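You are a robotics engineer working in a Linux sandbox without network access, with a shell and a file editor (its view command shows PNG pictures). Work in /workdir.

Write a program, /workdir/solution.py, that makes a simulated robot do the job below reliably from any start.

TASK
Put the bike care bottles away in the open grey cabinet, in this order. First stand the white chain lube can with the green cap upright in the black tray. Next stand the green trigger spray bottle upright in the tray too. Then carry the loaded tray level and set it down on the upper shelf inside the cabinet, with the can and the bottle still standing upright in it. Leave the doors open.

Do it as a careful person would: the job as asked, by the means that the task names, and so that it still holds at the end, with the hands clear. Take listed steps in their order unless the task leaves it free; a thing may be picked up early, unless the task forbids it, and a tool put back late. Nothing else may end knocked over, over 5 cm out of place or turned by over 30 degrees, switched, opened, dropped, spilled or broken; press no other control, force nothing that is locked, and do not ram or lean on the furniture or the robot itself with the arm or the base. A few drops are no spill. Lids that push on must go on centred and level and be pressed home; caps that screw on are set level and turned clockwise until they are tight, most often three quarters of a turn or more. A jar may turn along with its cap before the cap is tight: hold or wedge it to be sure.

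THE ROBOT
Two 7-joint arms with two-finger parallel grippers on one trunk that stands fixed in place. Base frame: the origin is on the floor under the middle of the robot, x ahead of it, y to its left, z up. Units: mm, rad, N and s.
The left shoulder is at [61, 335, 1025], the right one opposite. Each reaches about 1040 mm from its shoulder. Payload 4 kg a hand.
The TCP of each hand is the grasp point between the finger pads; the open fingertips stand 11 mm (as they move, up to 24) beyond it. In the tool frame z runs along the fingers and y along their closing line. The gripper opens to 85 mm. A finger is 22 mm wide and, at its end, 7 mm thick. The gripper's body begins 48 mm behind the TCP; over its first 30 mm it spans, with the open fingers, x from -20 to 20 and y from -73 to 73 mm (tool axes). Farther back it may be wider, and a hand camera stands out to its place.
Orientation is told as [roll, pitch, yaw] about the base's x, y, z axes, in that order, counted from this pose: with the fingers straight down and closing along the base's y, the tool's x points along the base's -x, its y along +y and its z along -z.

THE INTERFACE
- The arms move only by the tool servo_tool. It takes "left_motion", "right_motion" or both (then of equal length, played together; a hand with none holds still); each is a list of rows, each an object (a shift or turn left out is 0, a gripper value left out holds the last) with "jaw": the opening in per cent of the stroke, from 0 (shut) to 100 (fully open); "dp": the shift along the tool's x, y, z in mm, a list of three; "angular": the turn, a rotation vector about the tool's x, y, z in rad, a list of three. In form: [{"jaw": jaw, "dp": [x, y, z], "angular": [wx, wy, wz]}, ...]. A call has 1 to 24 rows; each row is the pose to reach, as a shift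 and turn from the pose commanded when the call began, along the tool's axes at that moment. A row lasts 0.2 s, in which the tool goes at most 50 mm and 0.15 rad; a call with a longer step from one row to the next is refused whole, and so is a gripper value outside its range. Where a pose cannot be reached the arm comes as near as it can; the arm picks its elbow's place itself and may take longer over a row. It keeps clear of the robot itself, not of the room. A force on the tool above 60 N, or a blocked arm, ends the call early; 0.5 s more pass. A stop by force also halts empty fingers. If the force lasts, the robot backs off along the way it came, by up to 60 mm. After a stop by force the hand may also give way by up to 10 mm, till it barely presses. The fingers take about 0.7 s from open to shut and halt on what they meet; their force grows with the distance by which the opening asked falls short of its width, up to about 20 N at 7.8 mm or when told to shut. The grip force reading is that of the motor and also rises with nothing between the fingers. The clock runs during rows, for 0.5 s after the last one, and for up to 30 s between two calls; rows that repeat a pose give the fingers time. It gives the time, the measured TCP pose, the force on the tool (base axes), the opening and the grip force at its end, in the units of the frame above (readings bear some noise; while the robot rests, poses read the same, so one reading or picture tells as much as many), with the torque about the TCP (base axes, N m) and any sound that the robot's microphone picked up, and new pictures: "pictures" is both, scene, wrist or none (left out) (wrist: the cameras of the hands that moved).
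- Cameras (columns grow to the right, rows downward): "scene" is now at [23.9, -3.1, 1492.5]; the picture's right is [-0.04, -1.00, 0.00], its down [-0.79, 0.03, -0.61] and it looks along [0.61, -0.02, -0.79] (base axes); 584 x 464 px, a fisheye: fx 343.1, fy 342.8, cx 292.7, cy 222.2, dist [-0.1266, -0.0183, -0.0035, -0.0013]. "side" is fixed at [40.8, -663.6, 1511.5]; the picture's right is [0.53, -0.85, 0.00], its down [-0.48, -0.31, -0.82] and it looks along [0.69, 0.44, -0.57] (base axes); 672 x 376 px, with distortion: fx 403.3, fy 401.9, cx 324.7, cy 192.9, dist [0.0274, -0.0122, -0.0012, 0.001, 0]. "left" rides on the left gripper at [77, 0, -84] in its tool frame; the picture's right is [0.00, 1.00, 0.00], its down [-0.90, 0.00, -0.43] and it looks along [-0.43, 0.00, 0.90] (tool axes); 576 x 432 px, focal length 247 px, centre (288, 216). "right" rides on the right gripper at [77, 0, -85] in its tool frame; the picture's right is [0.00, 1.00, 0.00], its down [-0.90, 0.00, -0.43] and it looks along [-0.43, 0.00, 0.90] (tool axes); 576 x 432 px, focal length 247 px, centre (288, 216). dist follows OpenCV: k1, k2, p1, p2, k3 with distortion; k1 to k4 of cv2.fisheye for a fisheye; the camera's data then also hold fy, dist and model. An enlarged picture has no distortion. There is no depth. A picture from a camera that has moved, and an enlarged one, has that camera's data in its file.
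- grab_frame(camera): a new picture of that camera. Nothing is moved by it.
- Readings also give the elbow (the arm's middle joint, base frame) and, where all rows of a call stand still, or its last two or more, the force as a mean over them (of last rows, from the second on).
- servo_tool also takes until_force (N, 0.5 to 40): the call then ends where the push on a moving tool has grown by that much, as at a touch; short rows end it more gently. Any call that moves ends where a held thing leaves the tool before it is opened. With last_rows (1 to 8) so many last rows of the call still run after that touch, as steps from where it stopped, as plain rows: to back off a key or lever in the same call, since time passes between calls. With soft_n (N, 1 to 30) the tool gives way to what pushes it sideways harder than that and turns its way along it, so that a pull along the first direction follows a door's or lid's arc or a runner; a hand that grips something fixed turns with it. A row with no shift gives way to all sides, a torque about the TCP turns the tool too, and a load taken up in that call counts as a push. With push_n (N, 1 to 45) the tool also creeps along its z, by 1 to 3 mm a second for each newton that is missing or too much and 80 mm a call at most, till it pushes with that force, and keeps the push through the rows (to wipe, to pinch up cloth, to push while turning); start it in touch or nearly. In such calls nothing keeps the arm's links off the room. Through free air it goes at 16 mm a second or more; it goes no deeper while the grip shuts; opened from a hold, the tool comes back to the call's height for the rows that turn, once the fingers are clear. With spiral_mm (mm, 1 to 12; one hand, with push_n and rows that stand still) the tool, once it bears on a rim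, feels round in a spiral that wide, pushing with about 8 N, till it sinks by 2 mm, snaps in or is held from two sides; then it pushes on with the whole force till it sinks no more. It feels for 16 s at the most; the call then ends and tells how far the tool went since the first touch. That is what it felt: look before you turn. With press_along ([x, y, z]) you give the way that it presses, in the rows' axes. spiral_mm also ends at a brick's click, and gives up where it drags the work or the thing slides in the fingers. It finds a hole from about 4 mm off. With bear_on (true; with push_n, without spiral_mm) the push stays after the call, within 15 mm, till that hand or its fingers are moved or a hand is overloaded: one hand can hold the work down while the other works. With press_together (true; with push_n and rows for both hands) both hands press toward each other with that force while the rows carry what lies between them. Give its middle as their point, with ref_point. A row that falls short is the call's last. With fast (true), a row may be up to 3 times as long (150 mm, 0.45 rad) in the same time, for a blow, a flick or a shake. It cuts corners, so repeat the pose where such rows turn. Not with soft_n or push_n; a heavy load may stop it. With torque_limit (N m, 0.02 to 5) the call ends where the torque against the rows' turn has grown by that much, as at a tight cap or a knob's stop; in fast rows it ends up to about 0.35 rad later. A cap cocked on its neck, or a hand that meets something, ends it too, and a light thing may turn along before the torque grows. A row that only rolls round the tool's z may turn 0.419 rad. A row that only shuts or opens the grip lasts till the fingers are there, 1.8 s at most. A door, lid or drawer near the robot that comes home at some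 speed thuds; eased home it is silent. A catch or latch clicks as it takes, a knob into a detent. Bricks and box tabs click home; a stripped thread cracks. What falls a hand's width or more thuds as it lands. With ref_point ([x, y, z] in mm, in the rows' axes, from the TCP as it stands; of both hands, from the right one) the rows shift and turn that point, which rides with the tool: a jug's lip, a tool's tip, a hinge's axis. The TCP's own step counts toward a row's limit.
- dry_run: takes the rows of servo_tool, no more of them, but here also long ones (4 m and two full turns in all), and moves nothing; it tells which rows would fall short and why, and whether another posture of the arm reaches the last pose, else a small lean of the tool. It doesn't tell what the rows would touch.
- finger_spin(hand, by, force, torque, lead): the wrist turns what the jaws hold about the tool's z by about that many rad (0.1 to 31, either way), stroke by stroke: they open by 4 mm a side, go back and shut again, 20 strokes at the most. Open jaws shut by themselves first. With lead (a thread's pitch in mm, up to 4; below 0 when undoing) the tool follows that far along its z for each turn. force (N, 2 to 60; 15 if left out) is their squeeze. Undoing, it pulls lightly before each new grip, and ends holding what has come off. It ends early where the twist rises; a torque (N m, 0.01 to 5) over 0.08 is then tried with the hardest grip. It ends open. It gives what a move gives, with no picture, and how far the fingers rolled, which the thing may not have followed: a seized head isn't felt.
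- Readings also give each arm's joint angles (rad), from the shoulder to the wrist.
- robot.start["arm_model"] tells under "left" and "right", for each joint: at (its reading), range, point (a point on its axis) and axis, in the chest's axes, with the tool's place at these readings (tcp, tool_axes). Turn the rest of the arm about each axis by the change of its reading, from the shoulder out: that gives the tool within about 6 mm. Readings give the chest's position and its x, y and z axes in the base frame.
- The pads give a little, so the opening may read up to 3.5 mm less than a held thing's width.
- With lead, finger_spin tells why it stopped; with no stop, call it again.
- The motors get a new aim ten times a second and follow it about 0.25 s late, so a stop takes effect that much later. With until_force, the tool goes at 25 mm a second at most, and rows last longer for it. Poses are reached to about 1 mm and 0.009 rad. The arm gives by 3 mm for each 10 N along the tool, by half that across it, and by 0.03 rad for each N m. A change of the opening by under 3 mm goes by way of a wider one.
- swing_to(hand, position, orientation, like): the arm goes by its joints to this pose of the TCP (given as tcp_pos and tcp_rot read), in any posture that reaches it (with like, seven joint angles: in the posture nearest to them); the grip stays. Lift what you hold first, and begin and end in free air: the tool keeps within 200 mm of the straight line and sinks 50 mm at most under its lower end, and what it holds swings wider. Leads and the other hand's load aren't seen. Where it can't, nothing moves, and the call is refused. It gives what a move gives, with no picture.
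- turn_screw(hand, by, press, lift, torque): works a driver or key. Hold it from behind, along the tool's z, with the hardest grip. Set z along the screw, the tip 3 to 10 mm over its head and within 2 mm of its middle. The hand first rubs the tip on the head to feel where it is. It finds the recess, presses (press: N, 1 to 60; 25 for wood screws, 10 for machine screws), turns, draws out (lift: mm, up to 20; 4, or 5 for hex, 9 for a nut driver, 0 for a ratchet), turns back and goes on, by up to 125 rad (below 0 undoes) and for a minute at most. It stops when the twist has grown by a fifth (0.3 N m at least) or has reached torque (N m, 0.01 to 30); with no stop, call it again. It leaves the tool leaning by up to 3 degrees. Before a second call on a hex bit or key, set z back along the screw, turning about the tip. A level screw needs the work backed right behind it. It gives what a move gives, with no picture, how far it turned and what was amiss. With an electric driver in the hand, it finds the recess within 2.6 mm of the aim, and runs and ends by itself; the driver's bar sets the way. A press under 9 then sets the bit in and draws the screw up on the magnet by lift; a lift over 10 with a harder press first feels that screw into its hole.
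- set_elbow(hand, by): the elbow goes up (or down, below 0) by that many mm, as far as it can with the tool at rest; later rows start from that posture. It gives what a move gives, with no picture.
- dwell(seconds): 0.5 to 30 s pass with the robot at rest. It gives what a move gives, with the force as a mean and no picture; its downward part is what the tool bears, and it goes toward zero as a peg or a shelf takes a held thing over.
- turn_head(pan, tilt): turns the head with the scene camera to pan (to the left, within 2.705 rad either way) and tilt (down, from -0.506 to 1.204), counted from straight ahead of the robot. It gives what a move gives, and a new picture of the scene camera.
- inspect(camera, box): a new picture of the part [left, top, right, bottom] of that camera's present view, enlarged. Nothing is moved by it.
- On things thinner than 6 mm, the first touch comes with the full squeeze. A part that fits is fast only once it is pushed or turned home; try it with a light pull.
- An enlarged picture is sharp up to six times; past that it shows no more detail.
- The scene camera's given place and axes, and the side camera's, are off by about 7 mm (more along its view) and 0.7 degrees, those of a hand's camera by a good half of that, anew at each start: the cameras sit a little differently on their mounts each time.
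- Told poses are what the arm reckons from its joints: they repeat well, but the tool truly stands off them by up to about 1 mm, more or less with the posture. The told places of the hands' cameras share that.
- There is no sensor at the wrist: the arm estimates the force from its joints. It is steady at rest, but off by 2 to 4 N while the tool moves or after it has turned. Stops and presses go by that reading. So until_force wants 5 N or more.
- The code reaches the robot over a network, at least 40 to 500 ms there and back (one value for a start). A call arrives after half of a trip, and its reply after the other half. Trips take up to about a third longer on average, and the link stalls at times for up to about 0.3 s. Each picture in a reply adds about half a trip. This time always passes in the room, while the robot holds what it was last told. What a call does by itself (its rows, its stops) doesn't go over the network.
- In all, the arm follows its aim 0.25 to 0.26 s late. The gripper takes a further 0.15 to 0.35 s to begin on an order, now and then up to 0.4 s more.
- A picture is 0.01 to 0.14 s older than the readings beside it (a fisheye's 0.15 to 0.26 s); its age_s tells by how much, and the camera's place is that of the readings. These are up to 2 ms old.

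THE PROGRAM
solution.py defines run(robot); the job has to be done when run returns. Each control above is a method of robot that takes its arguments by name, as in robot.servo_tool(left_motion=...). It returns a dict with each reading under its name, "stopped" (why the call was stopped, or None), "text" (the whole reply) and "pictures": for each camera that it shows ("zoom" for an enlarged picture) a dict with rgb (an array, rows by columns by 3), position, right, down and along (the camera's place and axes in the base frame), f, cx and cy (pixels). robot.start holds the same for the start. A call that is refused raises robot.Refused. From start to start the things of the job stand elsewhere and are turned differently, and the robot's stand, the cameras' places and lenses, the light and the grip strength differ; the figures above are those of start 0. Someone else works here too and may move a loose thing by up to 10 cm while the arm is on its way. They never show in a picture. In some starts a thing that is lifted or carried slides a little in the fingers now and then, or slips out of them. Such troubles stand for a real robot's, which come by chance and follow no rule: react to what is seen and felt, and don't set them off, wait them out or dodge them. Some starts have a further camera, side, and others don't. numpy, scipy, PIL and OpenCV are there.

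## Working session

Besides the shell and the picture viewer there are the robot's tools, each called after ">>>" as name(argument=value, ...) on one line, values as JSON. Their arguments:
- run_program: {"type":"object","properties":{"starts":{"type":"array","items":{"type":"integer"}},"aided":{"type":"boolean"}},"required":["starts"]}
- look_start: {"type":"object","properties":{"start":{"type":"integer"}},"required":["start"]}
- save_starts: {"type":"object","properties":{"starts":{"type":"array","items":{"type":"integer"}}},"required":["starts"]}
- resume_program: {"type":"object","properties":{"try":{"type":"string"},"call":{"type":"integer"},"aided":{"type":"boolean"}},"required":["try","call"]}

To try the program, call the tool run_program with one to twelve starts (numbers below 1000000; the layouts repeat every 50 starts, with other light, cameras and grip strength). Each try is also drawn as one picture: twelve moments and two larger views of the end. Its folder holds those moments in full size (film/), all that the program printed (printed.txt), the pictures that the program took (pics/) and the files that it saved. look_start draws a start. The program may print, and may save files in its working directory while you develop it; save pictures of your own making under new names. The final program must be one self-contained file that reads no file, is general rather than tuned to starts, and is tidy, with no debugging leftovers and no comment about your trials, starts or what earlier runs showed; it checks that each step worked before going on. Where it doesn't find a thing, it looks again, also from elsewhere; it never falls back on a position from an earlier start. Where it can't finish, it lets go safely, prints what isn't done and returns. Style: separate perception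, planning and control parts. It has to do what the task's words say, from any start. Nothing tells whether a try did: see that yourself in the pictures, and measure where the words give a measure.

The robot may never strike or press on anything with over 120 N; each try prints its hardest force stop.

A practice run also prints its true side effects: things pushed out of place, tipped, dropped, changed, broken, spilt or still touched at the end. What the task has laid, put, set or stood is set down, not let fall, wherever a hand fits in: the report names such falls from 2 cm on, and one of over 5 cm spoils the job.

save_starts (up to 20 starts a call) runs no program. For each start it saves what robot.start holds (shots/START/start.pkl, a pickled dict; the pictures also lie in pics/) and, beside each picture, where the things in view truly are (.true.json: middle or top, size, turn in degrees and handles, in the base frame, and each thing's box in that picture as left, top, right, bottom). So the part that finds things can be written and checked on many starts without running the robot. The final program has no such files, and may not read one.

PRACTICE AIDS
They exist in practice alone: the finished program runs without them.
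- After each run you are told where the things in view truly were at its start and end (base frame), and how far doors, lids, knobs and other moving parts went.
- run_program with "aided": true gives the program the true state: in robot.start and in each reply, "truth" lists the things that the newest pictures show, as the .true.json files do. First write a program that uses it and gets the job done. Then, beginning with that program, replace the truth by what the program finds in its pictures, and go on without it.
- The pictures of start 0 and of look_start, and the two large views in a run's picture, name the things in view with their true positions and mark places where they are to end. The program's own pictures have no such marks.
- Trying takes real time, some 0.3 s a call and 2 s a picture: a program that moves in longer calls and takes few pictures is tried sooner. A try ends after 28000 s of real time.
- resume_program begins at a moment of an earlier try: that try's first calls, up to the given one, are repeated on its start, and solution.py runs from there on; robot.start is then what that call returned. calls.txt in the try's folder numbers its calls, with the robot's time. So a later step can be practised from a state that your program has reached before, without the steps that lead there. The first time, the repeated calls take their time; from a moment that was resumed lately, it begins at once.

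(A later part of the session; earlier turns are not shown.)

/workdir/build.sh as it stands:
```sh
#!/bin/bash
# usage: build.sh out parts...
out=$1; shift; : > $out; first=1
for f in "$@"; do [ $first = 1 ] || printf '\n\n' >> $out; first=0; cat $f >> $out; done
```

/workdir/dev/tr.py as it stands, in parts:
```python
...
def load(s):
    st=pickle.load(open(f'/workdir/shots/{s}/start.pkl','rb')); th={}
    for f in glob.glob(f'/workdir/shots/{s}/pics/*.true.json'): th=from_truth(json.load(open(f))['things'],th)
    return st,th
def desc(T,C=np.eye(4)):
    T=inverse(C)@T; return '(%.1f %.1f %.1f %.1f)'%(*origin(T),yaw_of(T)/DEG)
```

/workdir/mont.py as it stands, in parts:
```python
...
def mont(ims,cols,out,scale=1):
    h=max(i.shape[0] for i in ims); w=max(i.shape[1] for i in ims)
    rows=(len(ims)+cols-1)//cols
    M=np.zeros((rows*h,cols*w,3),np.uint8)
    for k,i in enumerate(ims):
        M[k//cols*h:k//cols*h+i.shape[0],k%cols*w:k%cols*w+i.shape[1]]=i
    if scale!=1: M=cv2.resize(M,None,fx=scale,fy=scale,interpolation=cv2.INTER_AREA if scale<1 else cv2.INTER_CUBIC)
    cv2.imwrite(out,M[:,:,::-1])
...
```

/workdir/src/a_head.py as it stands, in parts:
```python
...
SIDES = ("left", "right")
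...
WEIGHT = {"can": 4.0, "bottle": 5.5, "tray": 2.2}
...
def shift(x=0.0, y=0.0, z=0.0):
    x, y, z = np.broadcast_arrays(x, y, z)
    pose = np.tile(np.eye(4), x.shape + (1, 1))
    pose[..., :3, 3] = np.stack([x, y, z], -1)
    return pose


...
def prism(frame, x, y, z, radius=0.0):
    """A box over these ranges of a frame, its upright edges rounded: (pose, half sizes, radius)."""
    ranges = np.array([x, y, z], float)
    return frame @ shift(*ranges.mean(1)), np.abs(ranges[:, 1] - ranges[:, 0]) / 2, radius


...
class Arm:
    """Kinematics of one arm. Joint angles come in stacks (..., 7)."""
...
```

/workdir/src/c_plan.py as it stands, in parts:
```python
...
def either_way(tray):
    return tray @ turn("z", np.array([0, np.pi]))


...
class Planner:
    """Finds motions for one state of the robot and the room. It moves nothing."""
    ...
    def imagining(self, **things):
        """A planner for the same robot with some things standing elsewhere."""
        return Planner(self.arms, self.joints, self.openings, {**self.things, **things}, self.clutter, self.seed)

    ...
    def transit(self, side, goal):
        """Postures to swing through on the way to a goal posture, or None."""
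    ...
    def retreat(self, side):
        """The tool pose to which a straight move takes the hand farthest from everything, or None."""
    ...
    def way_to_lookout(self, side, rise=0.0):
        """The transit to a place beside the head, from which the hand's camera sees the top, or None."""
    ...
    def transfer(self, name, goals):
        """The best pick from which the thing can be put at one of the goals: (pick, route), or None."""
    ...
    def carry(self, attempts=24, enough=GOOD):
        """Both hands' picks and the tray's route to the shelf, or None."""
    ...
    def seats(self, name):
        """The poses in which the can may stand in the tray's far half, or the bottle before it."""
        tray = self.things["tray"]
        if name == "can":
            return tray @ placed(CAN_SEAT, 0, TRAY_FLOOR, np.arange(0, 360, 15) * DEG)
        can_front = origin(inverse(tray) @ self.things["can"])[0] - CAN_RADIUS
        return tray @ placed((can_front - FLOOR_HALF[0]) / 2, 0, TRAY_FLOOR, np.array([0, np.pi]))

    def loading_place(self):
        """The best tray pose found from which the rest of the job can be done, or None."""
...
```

```bash
cd /workdir && ./build.sh solution.py src/a_head.py dev/tr.py dev/truthsight.py src/c_plan.py src/d_control.py src/e_job.py && cat > /tmp/m4.py <<'E'
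exec(open('solution.py').read())
for s in map(int,sys.argv[1:]):
    st,th=load(s); arms={h:Arm(st,h) for h in SIDES}; C=th['cabinet']
    J={h:np.array(st[h+'_joint angles']) for h in SIDES}
    P=Planner(arms,J,{h:85. for h in SIDES},{'cabinet':C},[],0); out=[]
    for h in SIDES:
        r=P.retreat(h); w=P.way_to_lookout(h); out.append((h[0],w and len(w))); 
        if w: J[h]=w[-1]
    cl=[prism(C@shift(288,-100),(-48,48),(-48,48),(482,510),48),prism(C@shift(240,130),(-58,58),(-70,70),(482,600),58)]
    P=Planner(arms,J,{h:85. for h in SIDES},th,cl,0); t=time.time()
    place=P.loading_place(); dt=time.time()-t
    if place is None: print(s,out,'NO PLACE',{n:desc(th[n],C) for n in WEIGHT},flush=True); continue
    for n in ('tray','can','bottle'):
        goals=either_way(place) if n=='tray' else P.seats(n)
        if n!='tray' or not np.allclose(place,th['tray']):
            r=P.transfer(n,goals); w=P.transit(r[0].side,r[0].joints)
            out.append((n,r[0].side[0],round(float(r[1].comfort),2),w and len(w)))
        P=P.imagining(**{n:goals[0]})
    c=P.carry()
    print(s,desc(place,C),'%.0fs'%dt,*out,'carry %.2f'%c.route.comfort,flush=True)
E
export OMP_NUM_THREADS=1 OPENBLAS_NUM_THREADS=1; (python /tmp/m4.py $(seq 0 2 49) > /tmp/o0.txt 2>&1 &  python /tmp/m4.py $(seq 1 2 49) > /tmp/o1.txt 2>&1; wait); sort -n /tmp/o0.txt /tmp/o1.txt
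```

```text
0 (99.0 -28.0 900.0 20.0) 2s ('l', 2) ('r', 3) ('can', 'l', 1.0, 2) ('bottle', 'r', 1.0, 1) carry 0.86
1 (105.0 60.0 900.0 0.0) 3s ('l', 1) ('r', 1) ('tray', 'l', 1.0, 2) ('can', 'l', 1.0, 1) ('bottle', 'r', 0.93, 2) carry 0.86
2 (265.0 100.0 900.0 -15.0) 5s ('l', 1) ('r', 1) ('tray', 'r', 0.99, 2) ('can', 'l', 1.0, 1) ('bottle', 'l', 1.0, 2) carry 0.91
3 (105.0 40.0 900.0 0.0) 2s ('l', 1) ('r', 1) ('tray', 'r', 1.0, 1) ('can', 'l', 1.0, 1) ('bottle', 'r', 0.93, 1) carry 0.91
4 (105.0 40.0 900.0 0.0) 2s ('l', 1) ('r', 1) ('tray', 'r', 1.0, 2) ('can', 'l', 1.0, 1) ('bottle', 'r', 0.89, 1) carry 0.91
5 (105.0 40.0 900.0 0.0) 3s ('l', 1) ('r', 1) ('tray', 'r', 1.0, 2) ('can', 'l', 1.0, 1) ('bottle', 'r', 0.64, 1) carry 0.91
6 (105.0 40.0 900.0 0.0) 3s ('l', 1) ('r', 1) ('tray', 'r', 1.0, 2) ('can', 'l', 1.0, 2) ('bottle', 'r', 1.0, 1) carry 0.91
7 (105.0 -100.0 900.0 0.0) 2s ('l', 2) ('r', 1) ('tray', 'r', 1.0, 1) ('can', 'l', 1.0, 1) ('bottle', 'r', 1.0, 1) carry 0.86
8 (134.0 -16.0 900.0 -19.0) 1s ('l', 2) ('r', 1) ('can', 'l', 1.0, 1) ('bottle', 'r', 1.0, 2) carry 0.91
9 (129.0 72.0 900.0 7.0) 2s ('l', 1) ('r', 3) ('can', 'l', 1.0, 1) ('bottle', 'r', 1.0, 2) carry 0.90
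10 (105.0 40.0 900.0 0.0) 2s ('l', 1) ('r', 1) ('tray', 'r', 1.0, 2) ('can', 'l', 1.0, 1) ('bottle', 'r', 0.73, 2) carry 0.91
11 (105.0 40.0 900.0 0.0) 3s ('l', 2) ('r', 1) ('tray', 'r', 1.0, 2) ('can', 'l', 1.0, 1) ('bottle', 'l', 0.9, 2) carry 0.91
12 (105.0 220.0 900.0 -15.0) 5s ('l', 2) ('r', 3) ('tray', 'l', 0.66, 2) ('can', 'l', 1.0, 1) ('bottle', 'r', 1.0, 2) carry 0.94
13 (105.0 100.0 900.0 0.0) 6s ('l', 1) ('r', 1) ('tray', 'r', 1.0, 1) ('can', 'l', 1.0, 1) ('bottle', 'r', 1.0, 2) carry 0.85
14 (105.0 20.0 900.0 0.0) 2s ('l', 1) ('r', 1) ('tray', 'r', 1.0, 2) ('can', 'l', 1.0, 1) ('bottle', 'r', 1.0, 2) carry 0.91
15 [('l', 2), ('r', None)] NO PLACE {'can': '(202.2 297.0 900.0 45.0)', 'bottle': '(241.0 -290.7 900.0 155.0)', 'tray': '(145.7 120.2 900.0 78.0)'}
16 (105.0 120.0 900.0 0.0) 10s ('l', 1) ('r', 1) ('tray', 'l', 1.0, 2) ('can', 'l', 1.0, 1) ('bottle', 'r', 0.91, 3) carry 0.66
17 (202.0 -84.0 900.0 8.0) 1s ('l', 1) ('r', 3) ('can', 'l', 1.0, 2) ('bottle', 'r', 1.0, 2) carry 0.81
18 (105.0 240.0 900.0 15.0) 4s ('l', 2) ('r', 2) ('tray', 'r', 0.84, 2) ('can', 'l', 1.0, 1) ('bottle', 'r', 1.0, 2) carry 0.78
19 (105.0 40.0 900.0 0.0) 3s ('l', 2) ('r', 1) ('tray', 'r', 1.0, 2) ('can', 'l', 1.0, 1) ('bottle', 'r', 0.83, 2) carry 0.91
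20 (105.0 40.0 900.0 0.0) 2s ('l', 1) ('r', 1) ('tray', 'r', 1.0, 1) ('can', 'l', 1.0, 1) ('bottle', 'r', 1.0, 1) carry 0.91
21 (105.0 60.0 900.0 0.0) 3s ('l', 1) ('r', 1) ('tray', 'l', 1.0, 2) ('can', 'l', 1.0, 1) ('bottle', 'r', 1.0, 2) carry 0.86
22 (107.0 8.0 900.0 12.0) 1s ('l', 1) ('r', 1) ('can', 'l', 1.0, 1) ('bottle', 'r', 1.0, 1) carry 0.80
23 (105.0 40.0 900.0 0.0) 4s ('l', 1) ('r', 1) ('tray', 'l', 1.0, 2) ('can', 'l', 1.0, 1) ('bottle', 'r', 0.87, 1) carry 0.67
24 (105.0 -40.0 900.0 0.0) 2s ('l', 2) ('r', 1) ('tray', 'r', 1.0, 2) ('can', 'l', 1.0, 1) ('bottle', 'r', 1.0, 2) carry 0.90
25 (104.0 123.0 900.0 27.0) 3s ('l', 2) ('r', 1) ('can', 'l', 1.0, 2) ('bottle', 'r', 1.0, 1) carry 0.86
26 (105.0 20.0 900.0 0.0) 2s ('l', 1) ('r', 1) ('tray', 'r', 1.0, 2) ('can', 'l', 1.0, 1) ('bottle', 'r', 0.84, 2) carry 0.91
27 (105.0 60.0 900.0 0.0) 4s ('l', 1) ('r', 1) ('tray', 'r', 1.0, 2) ('can', 'l', 1.0, 1) ('bottle', 'r', 0.93, 1) carry 0.86
28 (105.0 40.0 900.0 0.0) 3s ('l', 1) ('r', 1) ('tray', 'r', 1.0, 2) ('can', 'l', 1.0, 1) ('bottle', 'r', 1.0, 1) carry 0.91
29 (108.0 49.0 900.0 -15.0) 2s ('l', 1) ('r', 1) ('can', 'l', 1.0, 1) ('bottle', 'r', 0.67, 1) carry 0.91
30 (105.0 40.0 900.0 0.0) 4s ('l', 1) ('r', 1) ('tray', 'l', 1.0, 2) ('can', 'l', 1.0, 1) ('bottle', 'r', 0.91, 2) carry 0.91
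31 (225.0 240.0 900.0 -30.0) 15s ('l', 1) ('r', 1) ('tray', 'l', 1.0, 1) ('can', 'l', 0.99, 1) ('bottle', 'r', 1.0, 1) carry 0.67
32 (105.0 0.0 900.0 0.0) 10s ('l', 3) ('r', 3) ('tray', 'r', 1.0, 2) ('can', 'l', 1.0, 1) ('bottle', 'r', 0.95, 1) carry 0.90
33 (105.0 60.0 900.0 0.0) 3s ('l', 1) ('r', 1) ('tray', 'l', 1.0, 1) ('can', 'l', 1.0, 1) ('bottle', 'r', 1.0, 1) carry 0.85
34 (105.0 40.0 900.0 0.0) 7s ('l', 1) ('r', 1) ('tray', 'r', 1.0, 2) ('can', 'l', 1.0, 1) ('bottle', 'r', 1.0, 3) carry 0.67
35 (105.0 40.0 900.0 0.0) 8s ('l', 1) ('r', 3) ('tray', 'r', 1.0, 2) ('can', 'l', 1.0, 1) ('bottle', 'r', 1.0, 2) carry 0.67
36 (104.0 -60.0 900.0 5.0) 2s ('l', 1) ('r', 1) ('can', 'l', 1.0, 1) ('bottle', 'r', 1.0, 1) carry 0.88
37 (278.0 49.0 900.0 7.0) 2s ('l', 2) ('r', 1) ('can', 'l', 1.0, 1) ('bottle', 'r', 1.0, 2) carry 0.90
38 (105.0 100.0 900.0 0.0) 10s ('l', 1) ('r', 1) ('tray', 'r', 1.0, 2) ('can', 'l', 1.0, 2) ('bottle', 'r', 0.7, 1) carry 0.85
39 (105.0 60.0 900.0 0.0) 6s ('l', 1) ('r', 1) ('tray', 'l', 1.0, 1) ('can', 'l', 1.0, 1) ('bottle', 'r', 1.0, 2) carry 0.86
40 (277.0 119.0 900.0 -3.0) 2s ('l', 1) ('r', 1) ('can', 'l', 1.0, 1) ('bottle', 'r', 1.0, 2) carry 0.90
41 (105.0 40.0 900.0 0.0) 3s ('l', 1) ('r', 3) ('tray', 'r', 1.0, 1) ('can', 'l', 1.0, 1) ('bottle', 'r', 1.0, 2) carry 0.91
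42 (253.0 -24.0 900.0 7.0) 4s ('l', 1) ('r', 3) ('can', 'l', 0.97, 2) ('bottle', 'r', 1.0, 1) carry 0.73
43 (105.0 40.0 900.0 0.0) 3s ('l', 1) ('r', 1) ('tray', 'r', 1.0, 2) ('can', 'l', 1.0, 1) ('bottle', 'r', 1.0, 2) carry 0.91
44 (165.0 -20.0 900.0 0.0) 7s ('l', 2) ('r', 1) ('tray', 'r', 1.0, 2) ('can', 'l', 1.0, 1) ('bottle', 'r', 1.0, 3) carry 0.72
45 (260.0 123.0 900.0 12.0) 1s ('l', 1) ('r', 1) ('can', 'l', 1.0, 1) ('bottle', 'r', 1.0, 1) carry 0.91
46 (105.0 40.0 900.0 0.0) 2s ('l', 1) ('r', 1) ('tray', 'r', 0.66, 2) ('can', 'l', 1.0, 1) ('bottle', 'r', 1.0, 2) carry 0.91
47 (106.0 23.0 900.0 36.0) 2s ('l', 1) ('r', 2) ('can', 'l', 1.0, 1) ('bottle', 'r', 1.0, 2) carry 0.86
48 (165.0 60.0 900.0 0.0) 9s ('l', 1) ('r', 1) ('tray', 'r', 1.0, 2) ('can', 'l', 1.0, 1) ('bottle', 'r', 1.0, 2) carry 0.68
49 (144.0 15.0 900.0 16.0) 1s ('l', 1) ('r', 1) ('can', 'l', 1.0, 1) ('bottle', 'r', 1.0, 1) carry 0.92
```

>>> run_program(starts=[12,37,16,31,8], aided=true)

```text
start 12: the program ran to its end; ended at 315 s after 170 calls; force stops 0; side effects: none; picture: runs/016_start12/film.png
truly, at the start (base frame, mm): chain lube can middle [622.0, -103.0, 981.0], turned -130.0 degrees; gear tray top [895.0, -66.0, 903.0], turned -10.0 degrees; bike cleaner bottle middle [846.0, -235.0, 1012.0], turned 6.0 degrees; gear tray middle [895.0, -66.0, 917.0], turned -10.0 degrees; top garage cabinet shelf top [777.0, -120.0, 482.0], turned -90.0 degrees; lid middle [622.0, -103.0, 1053.0], turned -130.0 degrees
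truly, at the end (base frame, mm): chain lube can middle [716.0, -155.0, 567.0], turned -123.0 degrees; gear tray top [670.0, -148.0, 485.0], turned 82.0 degrees; bike cleaner bottle middle [624.0, -141.0, 598.0], turned -8.0 degrees; gear tray middle [670.0, -148.0, 499.0], turned 82.0 degrees; top garage cabinet shelf top [777.0, -120.0, 482.0], turned -90.0 degrees; bike cleaner bottle trigger middle [594.0, -137.0, 666.0], turned to -0.0 degrees (shut 0.0, open 20.0); lid middle [716.0, -155.0, 639.0], turned -123.0 degrees; funnel middle [901.0, -7.0, 544.0], turned -96.0 degrees; masking tape middle [826.0, -224.0, 494.0], turned -88.0 degrees; right garage cabinet door middle [369.0, -506.0, 470.0], turned to 105.0 degrees (shut 0.0, open 105.0); left garage cabinet door middle [369.0, 265.0, 470.0], turned to 105.0 degrees (shut 0.0, open 105.0)
truly, parts that move: bike cleaner bottle trigger turns from 0 (shut) to 20 (open) degrees: -0 at the start, -0 to -0 on the way, -0 at the end; top tool cabinet drawer slides from 0 (shut) to 375 (open) mm: 0 at the start, 0 to 0 on the way, 0 at the end; second tool cabinet drawer slides from 0 (shut) to 375 (open) mm: 0 at the start, 0 to 0 on the way, 0 at the end; third tool cabinet drawer slides from 0 (shut) to 375 (open) mm: 0 at the start, 0 to 0 on the way, 0 at the end; left garage cabinet door turns from 0 (shut) to 105 (open) degrees: 105 at the start, 105 to 105 on the way, 105 at the end; right garage cabinet door turns from 0 (shut) to 105 (open) degrees: 105 at the start, 105 to 105 on the way, 105 at the end
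  slid tray [1.04 4.56 0.22]
The loaded tray stands on the upper shelf.

start 37: the program ran to its end; ended at 179 s after 125 calls; force stops 0; side effects: none; picture: runs/016_start37/film.png
truly, at the start (base frame, mm): chain lube can middle [778.0, 127.0, 981.0], turned 116.0 degrees; gear tray top [816.0, -71.0, 903.0], turned 97.0 degrees; bike cleaner bottle middle [774.0, -425.0, 1012.0], turned 157.0 degrees; gear tray middle [816.0, -71.0, 917.0], turned 97.0 degrees; top garage cabinet shelf top [777.0, -120.0, 482.0], turned -90.0 degrees; lid middle [778.0, 127.0, 1053.0], turned 116.0 degrees
truly, at the end (base frame, mm): chain lube can middle [722.0, -152.0, 567.0], turned 122.0 degrees; gear tray top [675.0, -145.0, 485.0], turned 81.0 degrees; bike cleaner bottle middle [648.0, -139.0, 598.0], turned 171.0 degrees; gear tray middle [675.0, -145.0, 499.0], turned 81.0 degrees; top garage cabinet shelf top [777.0, -120.0, 482.0], turned -90.0 degrees; funnel middle [765.0, -7.0, 544.0], turned -96.0 degrees; bike cleaner bottle trigger middle [679.0, -144.0, 666.0], turned to -0.0 degrees (shut 0.0, open 20.0); lid middle [722.0, -152.0, 639.0], turned 122.0 degrees; masking tape middle [826.0, -224.0, 494.0], turned -88.0 degrees; right garage cabinet door middle [369.0, -506.0, 470.0], turned to 105.0 degrees (shut 0.0, open 105.0); left garage cabinet door middle [369.0, 265.0, 470.0], turned to 105.0 degrees (shut 0.0, open 105.0)
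truly, parts that move: bike cleaner bottle trigger turns from 0 (shut) to 20 (open) degrees: -0 at the start, -0 to -0 on the way, -0 at the end; left garage cabinet door turns from 0 (shut) to 105 (open) degrees: 105 at the start, 105 to 105 on the way, 105 at the end; right garage cabinet door turns from 0 (shut) to 105 (open) degrees: 105 at the start, 105 to 105 on the way, 105 at the end
  slid can [1. 0. 3.]
  slid bottle [ 1. -1.  3.]
  slid tray [1. 0. 4.]
The loaded tray stands on the upper shelf.

start 16: the program ran to its end; ended at 236 s after 157 calls; force stops 0; side effects: none; picture: runs/016_start16/film.png
truly, at the start (base frame, mm): chain lube can middle [607.0, 141.0, 981.0], turned 137.0 degrees; gear tray top [688.0, -65.0, 903.0], turned 37.0 degrees; bike cleaner bottle middle [851.0, -446.0, 1012.0], turned -29.0 degrees; gear tray middle [688.0, -65.0, 917.0], turned 37.0 degrees; top garage cabinet shelf top [777.0, -170.0, 482.0], turned -90.0 degrees; top tool cabinet drawer middle [661.0, 700.0, 872.0], slid to 0.0 (shut 0.0, open 375.0); grease remover jug middle [790.0, 500.0, 1094.0], turned -90.0 degrees; lid middle [790.0, 500.0, 1220.0], turned -90.0 degrees; microfibre cloth middle [759.0, 829.0, 963.0], its own corners [[929.0, 995.0, 963.0], [605.0, 997.0, 964.0], [597.0, 674.0, 963.0], [920.0, 672.0, 965.0]], 100% lying open; second tool cabinet drawer middle [661.0, 700.0, 779.0], slid to 0.0 (shut 0.0, open 375.0); lid middle [607.0, 141.0, 1053.0], turned 137.0 degrees
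truly, at the end (base frame, mm): chain lube can middle [709.0, -213.0, 567.0], turned 135.0 degrees; gear tray top [662.0, -210.0, 485.0], turned 89.0 degrees; bike cleaner bottle middle [617.0, -209.0, 598.0], turned -2.0 degrees; gear tray middle [662.0, -210.0, 499.0], turned 89.0 degrees; top garage cabinet shelf top [777.0, -170.0, 482.0], turned -90.0 degrees; bike cleaner bottle trigger middle [586.0, -208.0, 666.0], turned to -0.0 degrees (shut 0.0, open 20.0); lid middle [709.0, -213.0, 639.0], turned 135.0 degrees; masking tape middle [826.0, -274.0, 494.0], turned -88.0 degrees; funnel middle [836.0, -2.0, 544.0], turned -96.0 degrees; right garage cabinet door middle [369.0, -556.0, 470.0], turned to 105.0 degrees (shut 0.0, open 105.0); left garage cabinet door middle [369.0, 216.0, 470.0], turned to 105.0 degrees (shut 0.0, open 105.0)
truly, parts that move: top tool cabinet drawer slides from 0 (shut) to 375 (open) mm: 0 at the start, 0 to 0 on the way, 0 at the end; second tool cabinet drawer slides from 0 (shut) to 375 (open) mm: 0 at the start, 0 to 0 on the way, 0 at the end; bike cleaner bottle trigger turns from 0 (shut) to 20 (open) degrees: -0 at the start, -0 to -0 on the way, -0 at the end; right garage cabinet door turns from 0 (shut) to 105 (open) degrees: 105 at the start, 105 to 105 on the way, 105 at the end; left garage cabinet door turns from 0 (shut) to 105 (open) degrees: 105 at the start, 105 to 105 on the way, 105 at the end
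  slid tray [-4.24 -1.79  0.06]
  slid bottle [-3.05 -1.15  0.91]
The loaded tray stands on the upper shelf.

start 31: the program ran to its end; ended at 298 s after 160 calls; force stops 0; side effects: none; picture: runs/016_start31/film.png
truly, at the start (base frame, mm): chain lube can middle [620.0, -2.0, 981.0], turned 134.0 degrees; gear tray top [789.0, 42.0, 903.0], turned -14.0 degrees; bike cleaner bottle middle [689.0, -218.0, 1012.0], turned 6.0 degrees; gear tray middle [789.0, 42.0, 917.0], turned -14.0 degrees; top garage cabinet shelf top [777.0, -120.0, 482.0], turned -90.0 degrees; bike cleaner bottle trigger middle [659.0, -221.0, 1080.0], turned to -0.0 degrees (shut 0.0, open 20.0); lid middle [620.0, -2.0, 1053.0], turned 134.0 degrees
truly, at the end (base frame, mm): chain lube can middle [710.0, -181.0, 567.0], turned 179.0 degrees; gear tray top [661.0, -179.0, 485.0], turned 89.0 degrees; bike cleaner bottle middle [616.0, -179.0, 598.0], turned -1.0 degrees; gear tray middle [661.0, -179.0, 499.0], turned 89.0 degrees; top garage cabinet shelf top [777.0, -120.0, 482.0], turned -90.0 degrees; bike cleaner bottle trigger middle [585.0, -179.0, 666.0], turned to -0.0 degrees (shut 0.0, open 20.0); lid middle [710.0, -181.0, 639.0], turned 179.0 degrees; funnel middle [836.0, 90.0, 544.0], turned -96.0 degrees; masking tape middle [826.0, -224.0, 494.0], turned -88.0 degrees; right garage cabinet door middle [369.0, -506.0, 470.0], turned to 105.0 degrees (shut 0.0, open 105.0); left garage cabinet door middle [369.0, 265.0, 470.0], turned to 105.0 degrees (shut 0.0, open 105.0)
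truly, parts that move: bike cleaner bottle trigger turns from 0 (shut) to 20 (open) degrees: -0 at the start, -0 to -0 on the way, -0 at the end; left garage cabinet door turns from 0 (shut) to 105 (open) degrees: 105 at the start, 105 to 105 on the way, 105 at the end; right garage cabinet door turns from 0 (shut) to 105 (open) degrees: 105 at the start, 105 to 105 on the way, 105 at the end
Setback: a swing went astray (None) [-0.04  0.02  0.33  1.63 -0.53  1.76  2.32] [-0.41  0.02 -0.05  1.62 -0.53  1.76  2.32].
  slid tray [-5.08  2.96 -0.3 ]
  slid bottle [1. 1. 3.]
  slid tray [1. 0. 3.]
The loaded tray stands on the upper shelf.

start 8: the program ran to its end; ended at 177 s after 126 calls; force stops 0; side effects: none; picture: runs/016_start8/film.png
truly, at the start (base frame, mm): chain lube can middle [762.0, 33.0, 981.0], turned -11.0 degrees; gear tray top [672.0, -136.0, 903.0], turned 71.0 degrees; bike cleaner bottle middle [661.0, -408.0, 1012.0], turned 130.0 degrees; gear tray middle [672.0, -136.0, 917.0], turned 71.0 degrees; top garage cabinet shelf top [777.0, -120.0, 482.0], turned -90.0 degrees; lid middle [762.0, 33.0, 1053.0], turned -11.0 degrees; bike cleaner bottle trigger middle [681.0, -432.0, 1080.0], turned to -0.0 degrees (shut 0.0, open 20.0)
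truly, at the end (base frame, mm): chain lube can middle [718.0, -151.0, 567.0], turned -5.0 degrees; gear tray top [673.0, -143.0, 485.0], turned 82.0 degrees; bike cleaner bottle middle [643.0, -139.0, 598.0], turned 172.0 degrees; gear tray middle [673.0, -143.0, 499.0], turned 82.0 degrees; top garage cabinet shelf top [777.0, -120.0, 482.0], turned -90.0 degrees; bike cleaner bottle trigger middle [673.0, -143.0, 666.0], turned to -0.0 degrees (shut 0.0, open 20.0); lid middle [718.0, -151.0, 639.0], turned -5.0 degrees; funnel middle [792.0, -7.0, 544.0], turned -96.0 degrees; masking tape middle [826.0, -224.0, 494.0], turned -88.0 degrees; right garage cabinet door middle [369.0, -506.0, 470.0], turned to 105.0 degrees (shut 0.0, open 105.0); left garage cabinet door middle [369.0, 266.0, 470.0], turned to 105.0 degrees (shut 0.0, open 105.0)
truly, parts that move: bike cleaner bottle trigger turns from 0 (shut) to 20 (open) degrees: -0 at the start, -0 to -0 on the way, -0 at the end; top tool cabinet drawer slides from 0 (shut) to 375 (open) mm: 0 at the start, 0 to 0 on the way, 0 at the end; left garage cabinet door turns from 0 (shut) to 105 (open) degrees: 105 at the start, 105 to 105 on the way, 105 at the end; right garage cabinet door turns from 0 (shut) to 105 (open) degrees: 105 at the start, 105 to 105 on the way, 105 at the end
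The loaded tray stands on the upper shelf.
```

```bash
cd /workdir && cat mont.py && cat > /tmp/v1.py <<'E'
import sys,pickle,glob,numpy as np,cv2
sys.path.insert(0,'/workdir'); from mont import mont
ims=[]
for d in ['013_start1','013_start2','016_start12','016_start37','016_start16','016_start31','016_start8']:
    r=pickle.load(open(f'runs/{d}/look001.pkl','rb'))
    p=r['pics']['scene']; print(d,r['box'],p['rgb'].shape,p['f'],p['cx'],p['cy'],[k for k in p])
    ims.append(p['rgb'])
mont(ims[:6],3,'v/a.png',0.9)
E
python /tmp/v1.py
```

```text
import sys,pickle,numpy as np,cv2
def mont(ims,cols,out,scale=1):
    h=max(i.shape[0] for i in ims); w=max(i.shape[1] for i in ims)
    rows=(len(ims)+cols-1)//cols
    M=np.zeros((rows*h,cols*w,3),np.uint8)
    for k,i in enumerate(ims):
        M[k//cols*h:k//cols*h+i.shape[0],k%cols*w:k%cols*w+i.shape[1]]=i
    if scale!=1: M=cv2.resize(M,None,fx=scale,fy=scale,interpolation=cv2.INTER_AREA if scale<1 else cv2.INTER_CUBIC)
    cv2.imwrite(out,M[:,:,::-1])
if __name__=='__main__':
    cam=sys.argv[1]; ims=[]
    for s in sys.argv[3:]:
        st=pickle.load(open(f'shots/{s}/start.pkl','rb'))
        im=st['pictures'][cam]['rgb'].copy()
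        cv2.putText(im,s,(5,25),0,0.9,(255,255,0),2)
        ims.append(im)
    mont(ims,3,sys.argv[2])
013_start1 [103, 11, 478, 385] (584, 584, 3) 315.1 298.4 352.3 ['position', 'right', 'down', 'along', 'f', 'cx', 'cy', 'age_s', 'rgb']
013_start2 [103, 11, 478, 385] (584, 584, 3) 315.1 298.4 352.3 ['position', 'right', 'down', 'along', 'f', 'cx', 'cy', 'age_s', 'rgb']
016_start12 [103, 11, 478, 386] (584, 584, 3) 315.1 298.4 351.4 ['position', 'right', 'down', 'along', 'f', 'cx', 'cy', 'age_s', 'rgb']
016_start37 [103, 11, 478, 385] (584, 584, 3) 315.1 298.4 352.3 ['position', 'right', 'down', 'along', 'f', 'cx', 'cy', 'age_s', 'rgb']
016_start16 [107, 11, 474, 378] (584, 584, 3) 328.3 298.3 359.3 ['position', 'right', 'down', 'along', 'f', 'cx', 'cy', 'age_s', 'rgb']
016_start31 [103, 11, 478, 386] (584, 584, 3) 315.1 298.4 351.4 ['position', 'right', 'down', 'along', 'f', 'cx', 'cy', 'age_s', 'rgb']
016_start8 [103, 11, 478, 386] (584, 584, 3) 315.1 298.4 351.4 ['position', 'right', 'down', 'along', 'f', 'cx', 'cy', 'age_s', 'rgb']
```

View /workdir/v/a.png

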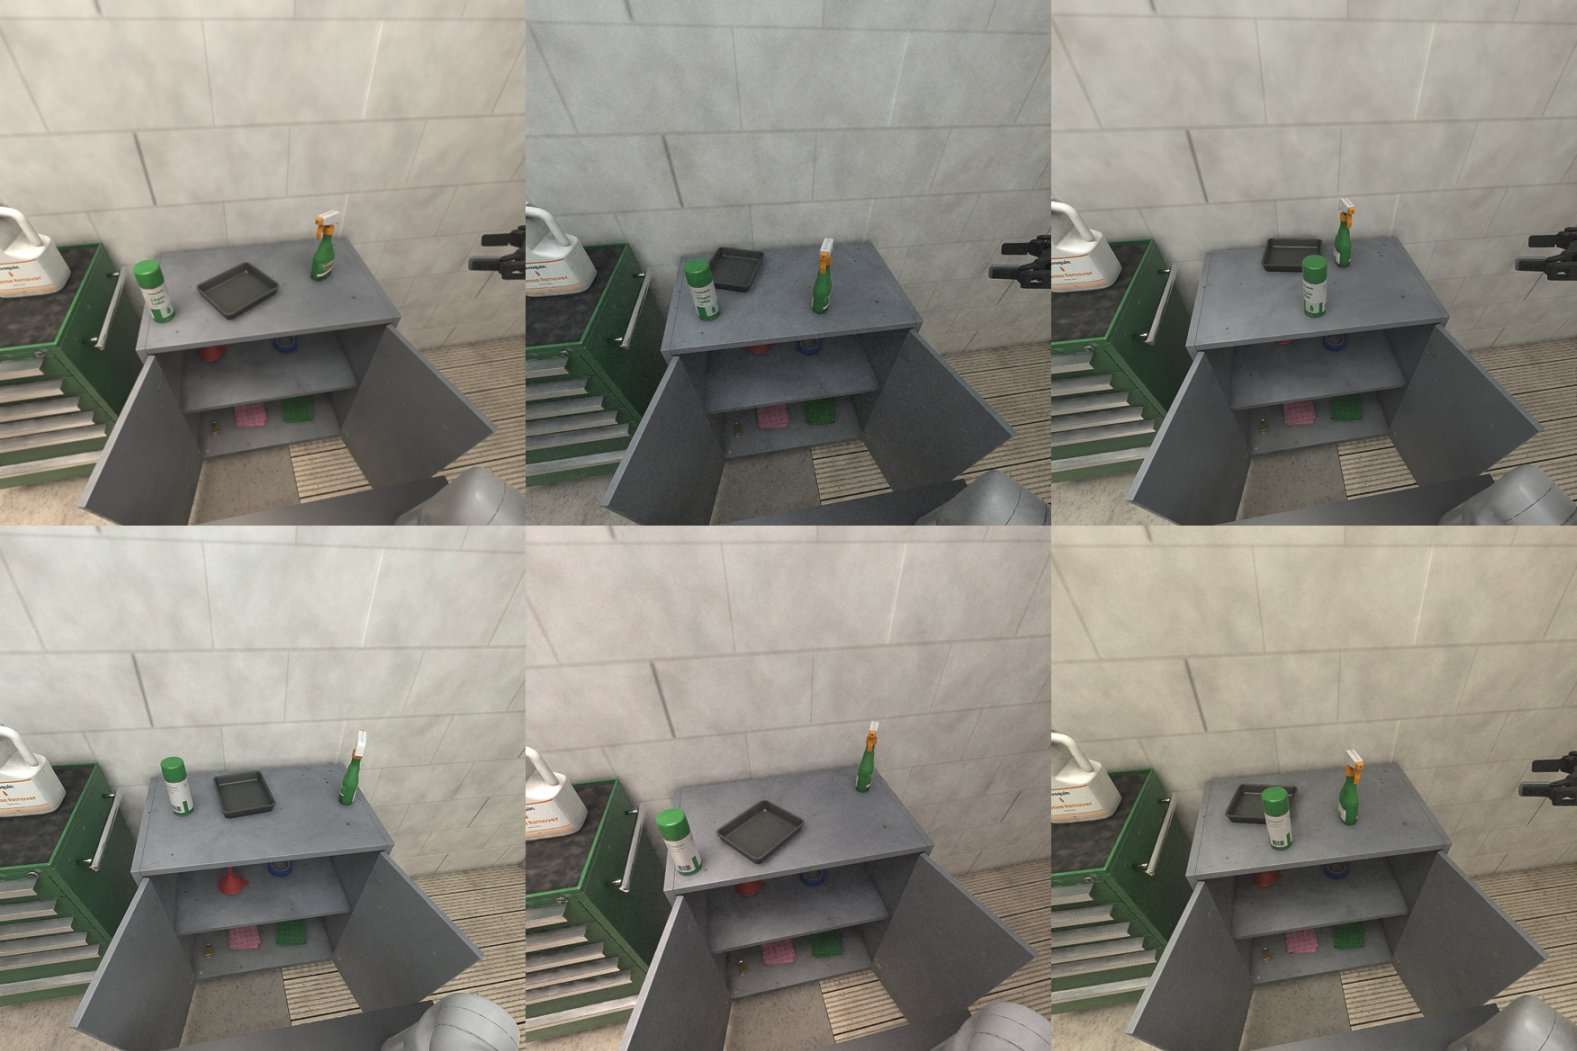

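```bash
cd /workdir && cat > /tmp/v2.py <<'E'
import sys,pickle,glob,numpy as np,cv2
sys.path.insert(0,'/workdir'); from mont import mont
ims=[]
for f in sorted(glob.glob(f'runs/{sys.argv[1]}/look*.pkl')):
    r=pickle.load(open(f,'rb'))
    for c,p in r['pics'].items():
        if c!='scene':
            im=p['rgb'].copy(); cv2.putText(im,f[-7:-4]+c[0]+' '+','.join(r['held']),(5,25),0,0.9,(255,255,0),2); ims.append(im)
print(len(ims)); mont(ims[:20],5,'v/a.png',0.62); mont(ims[20:],5,'v/b.png',0.62)
E
python /tmp/v2.py 016_start16
```

```text
39
```

View /workdir/v/a.png

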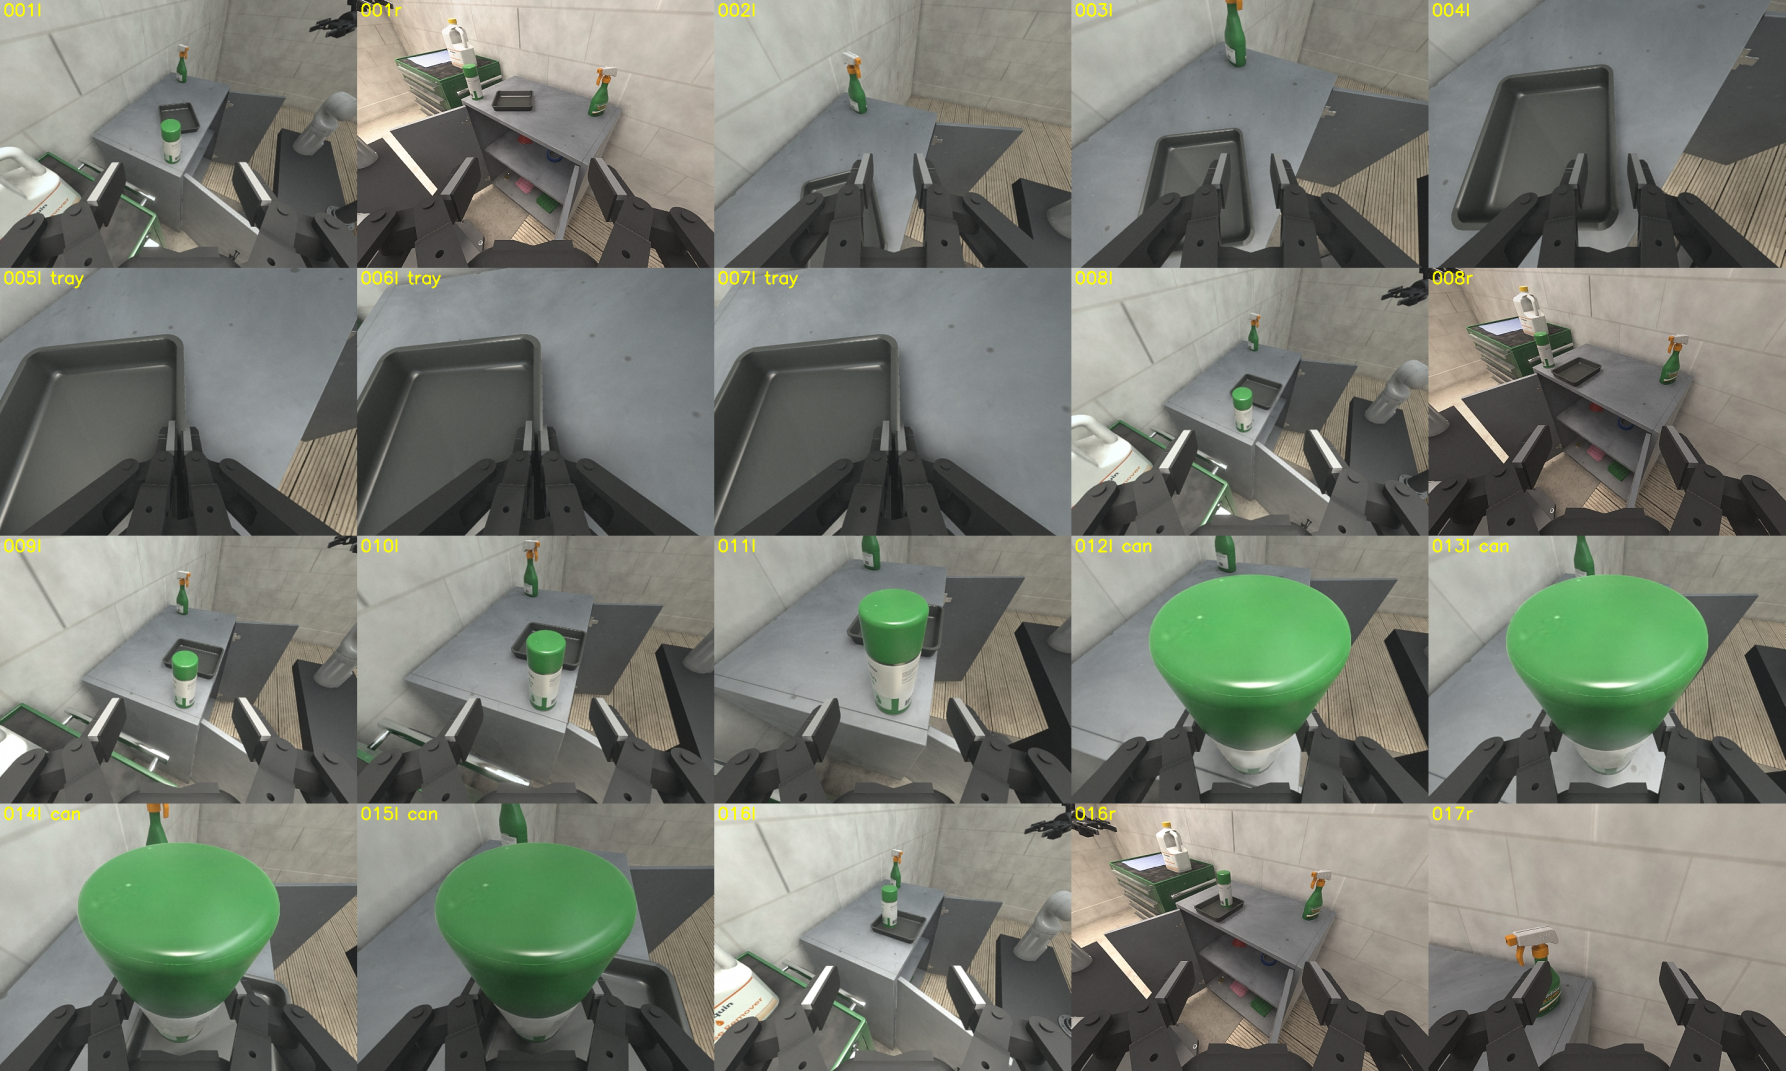

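View /workdir/v/b.png

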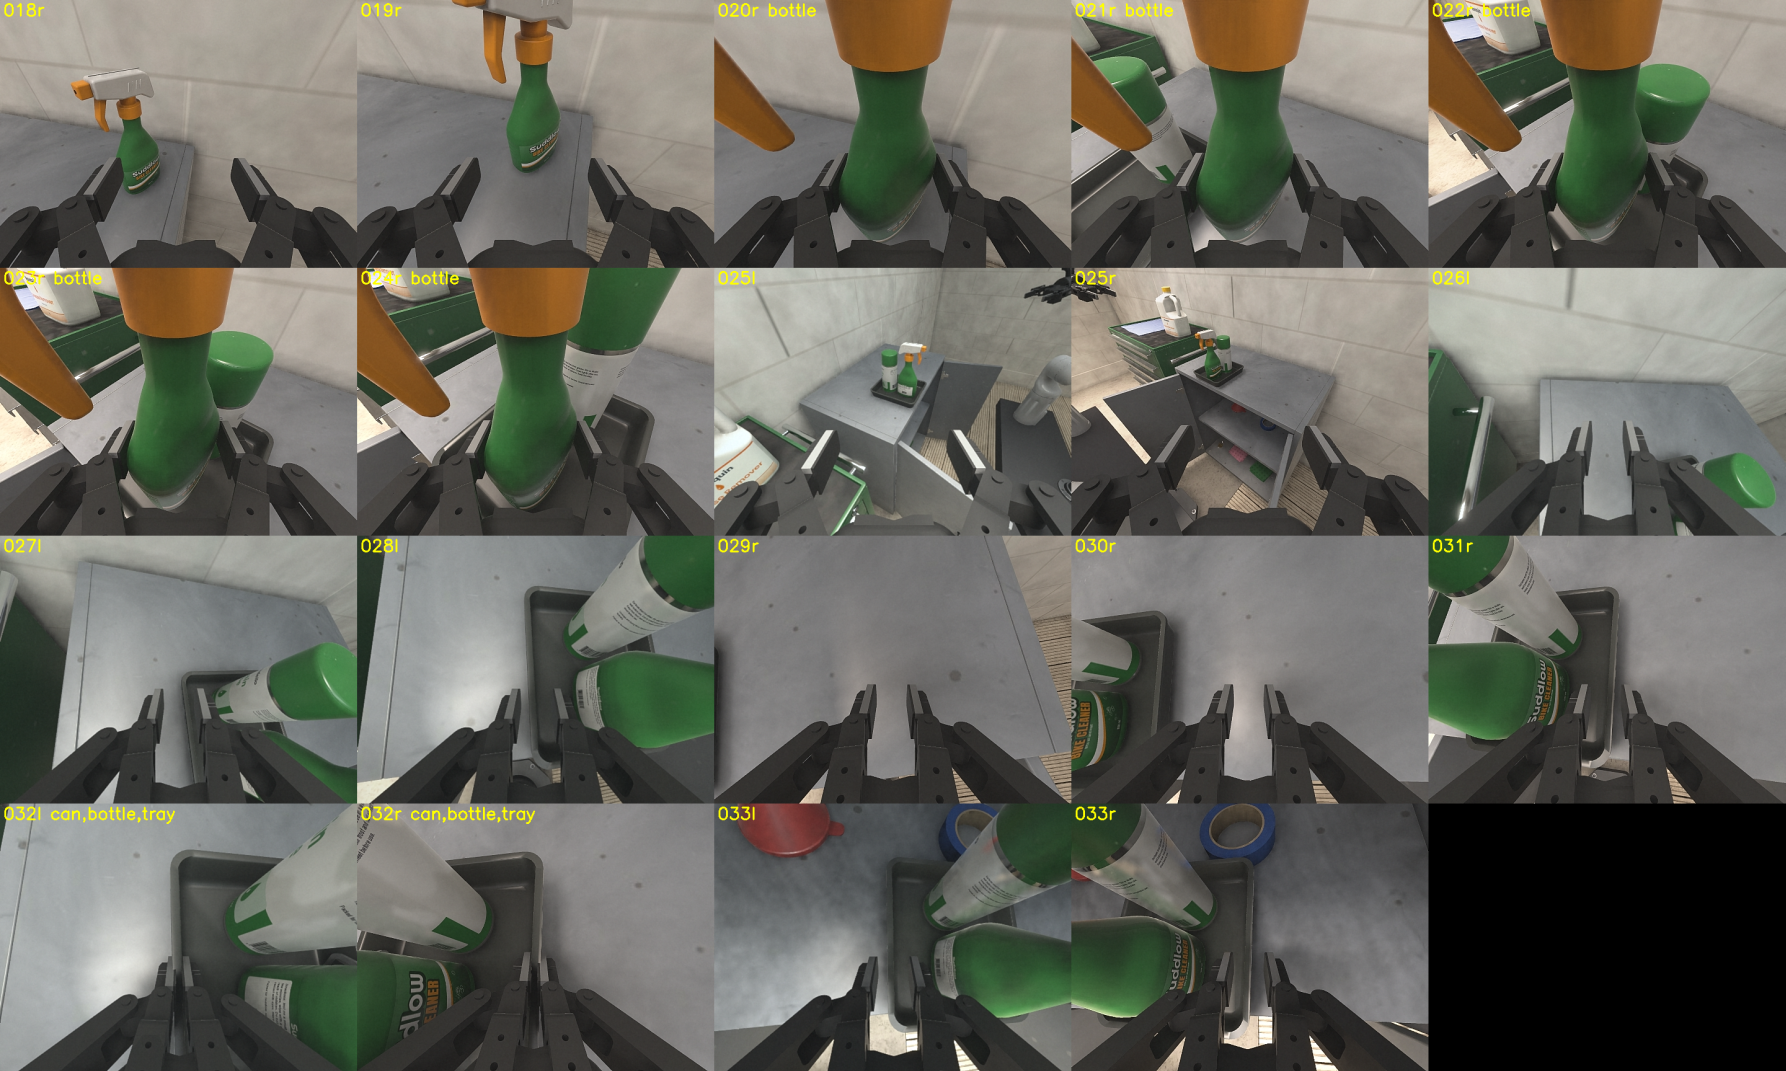

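```bash
cd /workdir && cat > /tmp/v3.py <<'E'
import sys,pickle,glob,numpy as np,cv2
sys.path.insert(0,'/workdir'); from mont import mont
ims=[]
for d in ['013_start1','013_start2','016_start12','016_start37','016_start16','016_start31','016_start8']:
    r=pickle.load(open(f'runs/{d}/look001.pkl','rb'))
    for c in('left','right'):
        im=r['pics'][c]['rgb']; ims.append(np.hstack([im[235:365,115:225],im[235:365,351:461]]))
mont(ims[:12],4,'v/a.png',2)
E
python /tmp/v3.py
```

```text
(no output)
```

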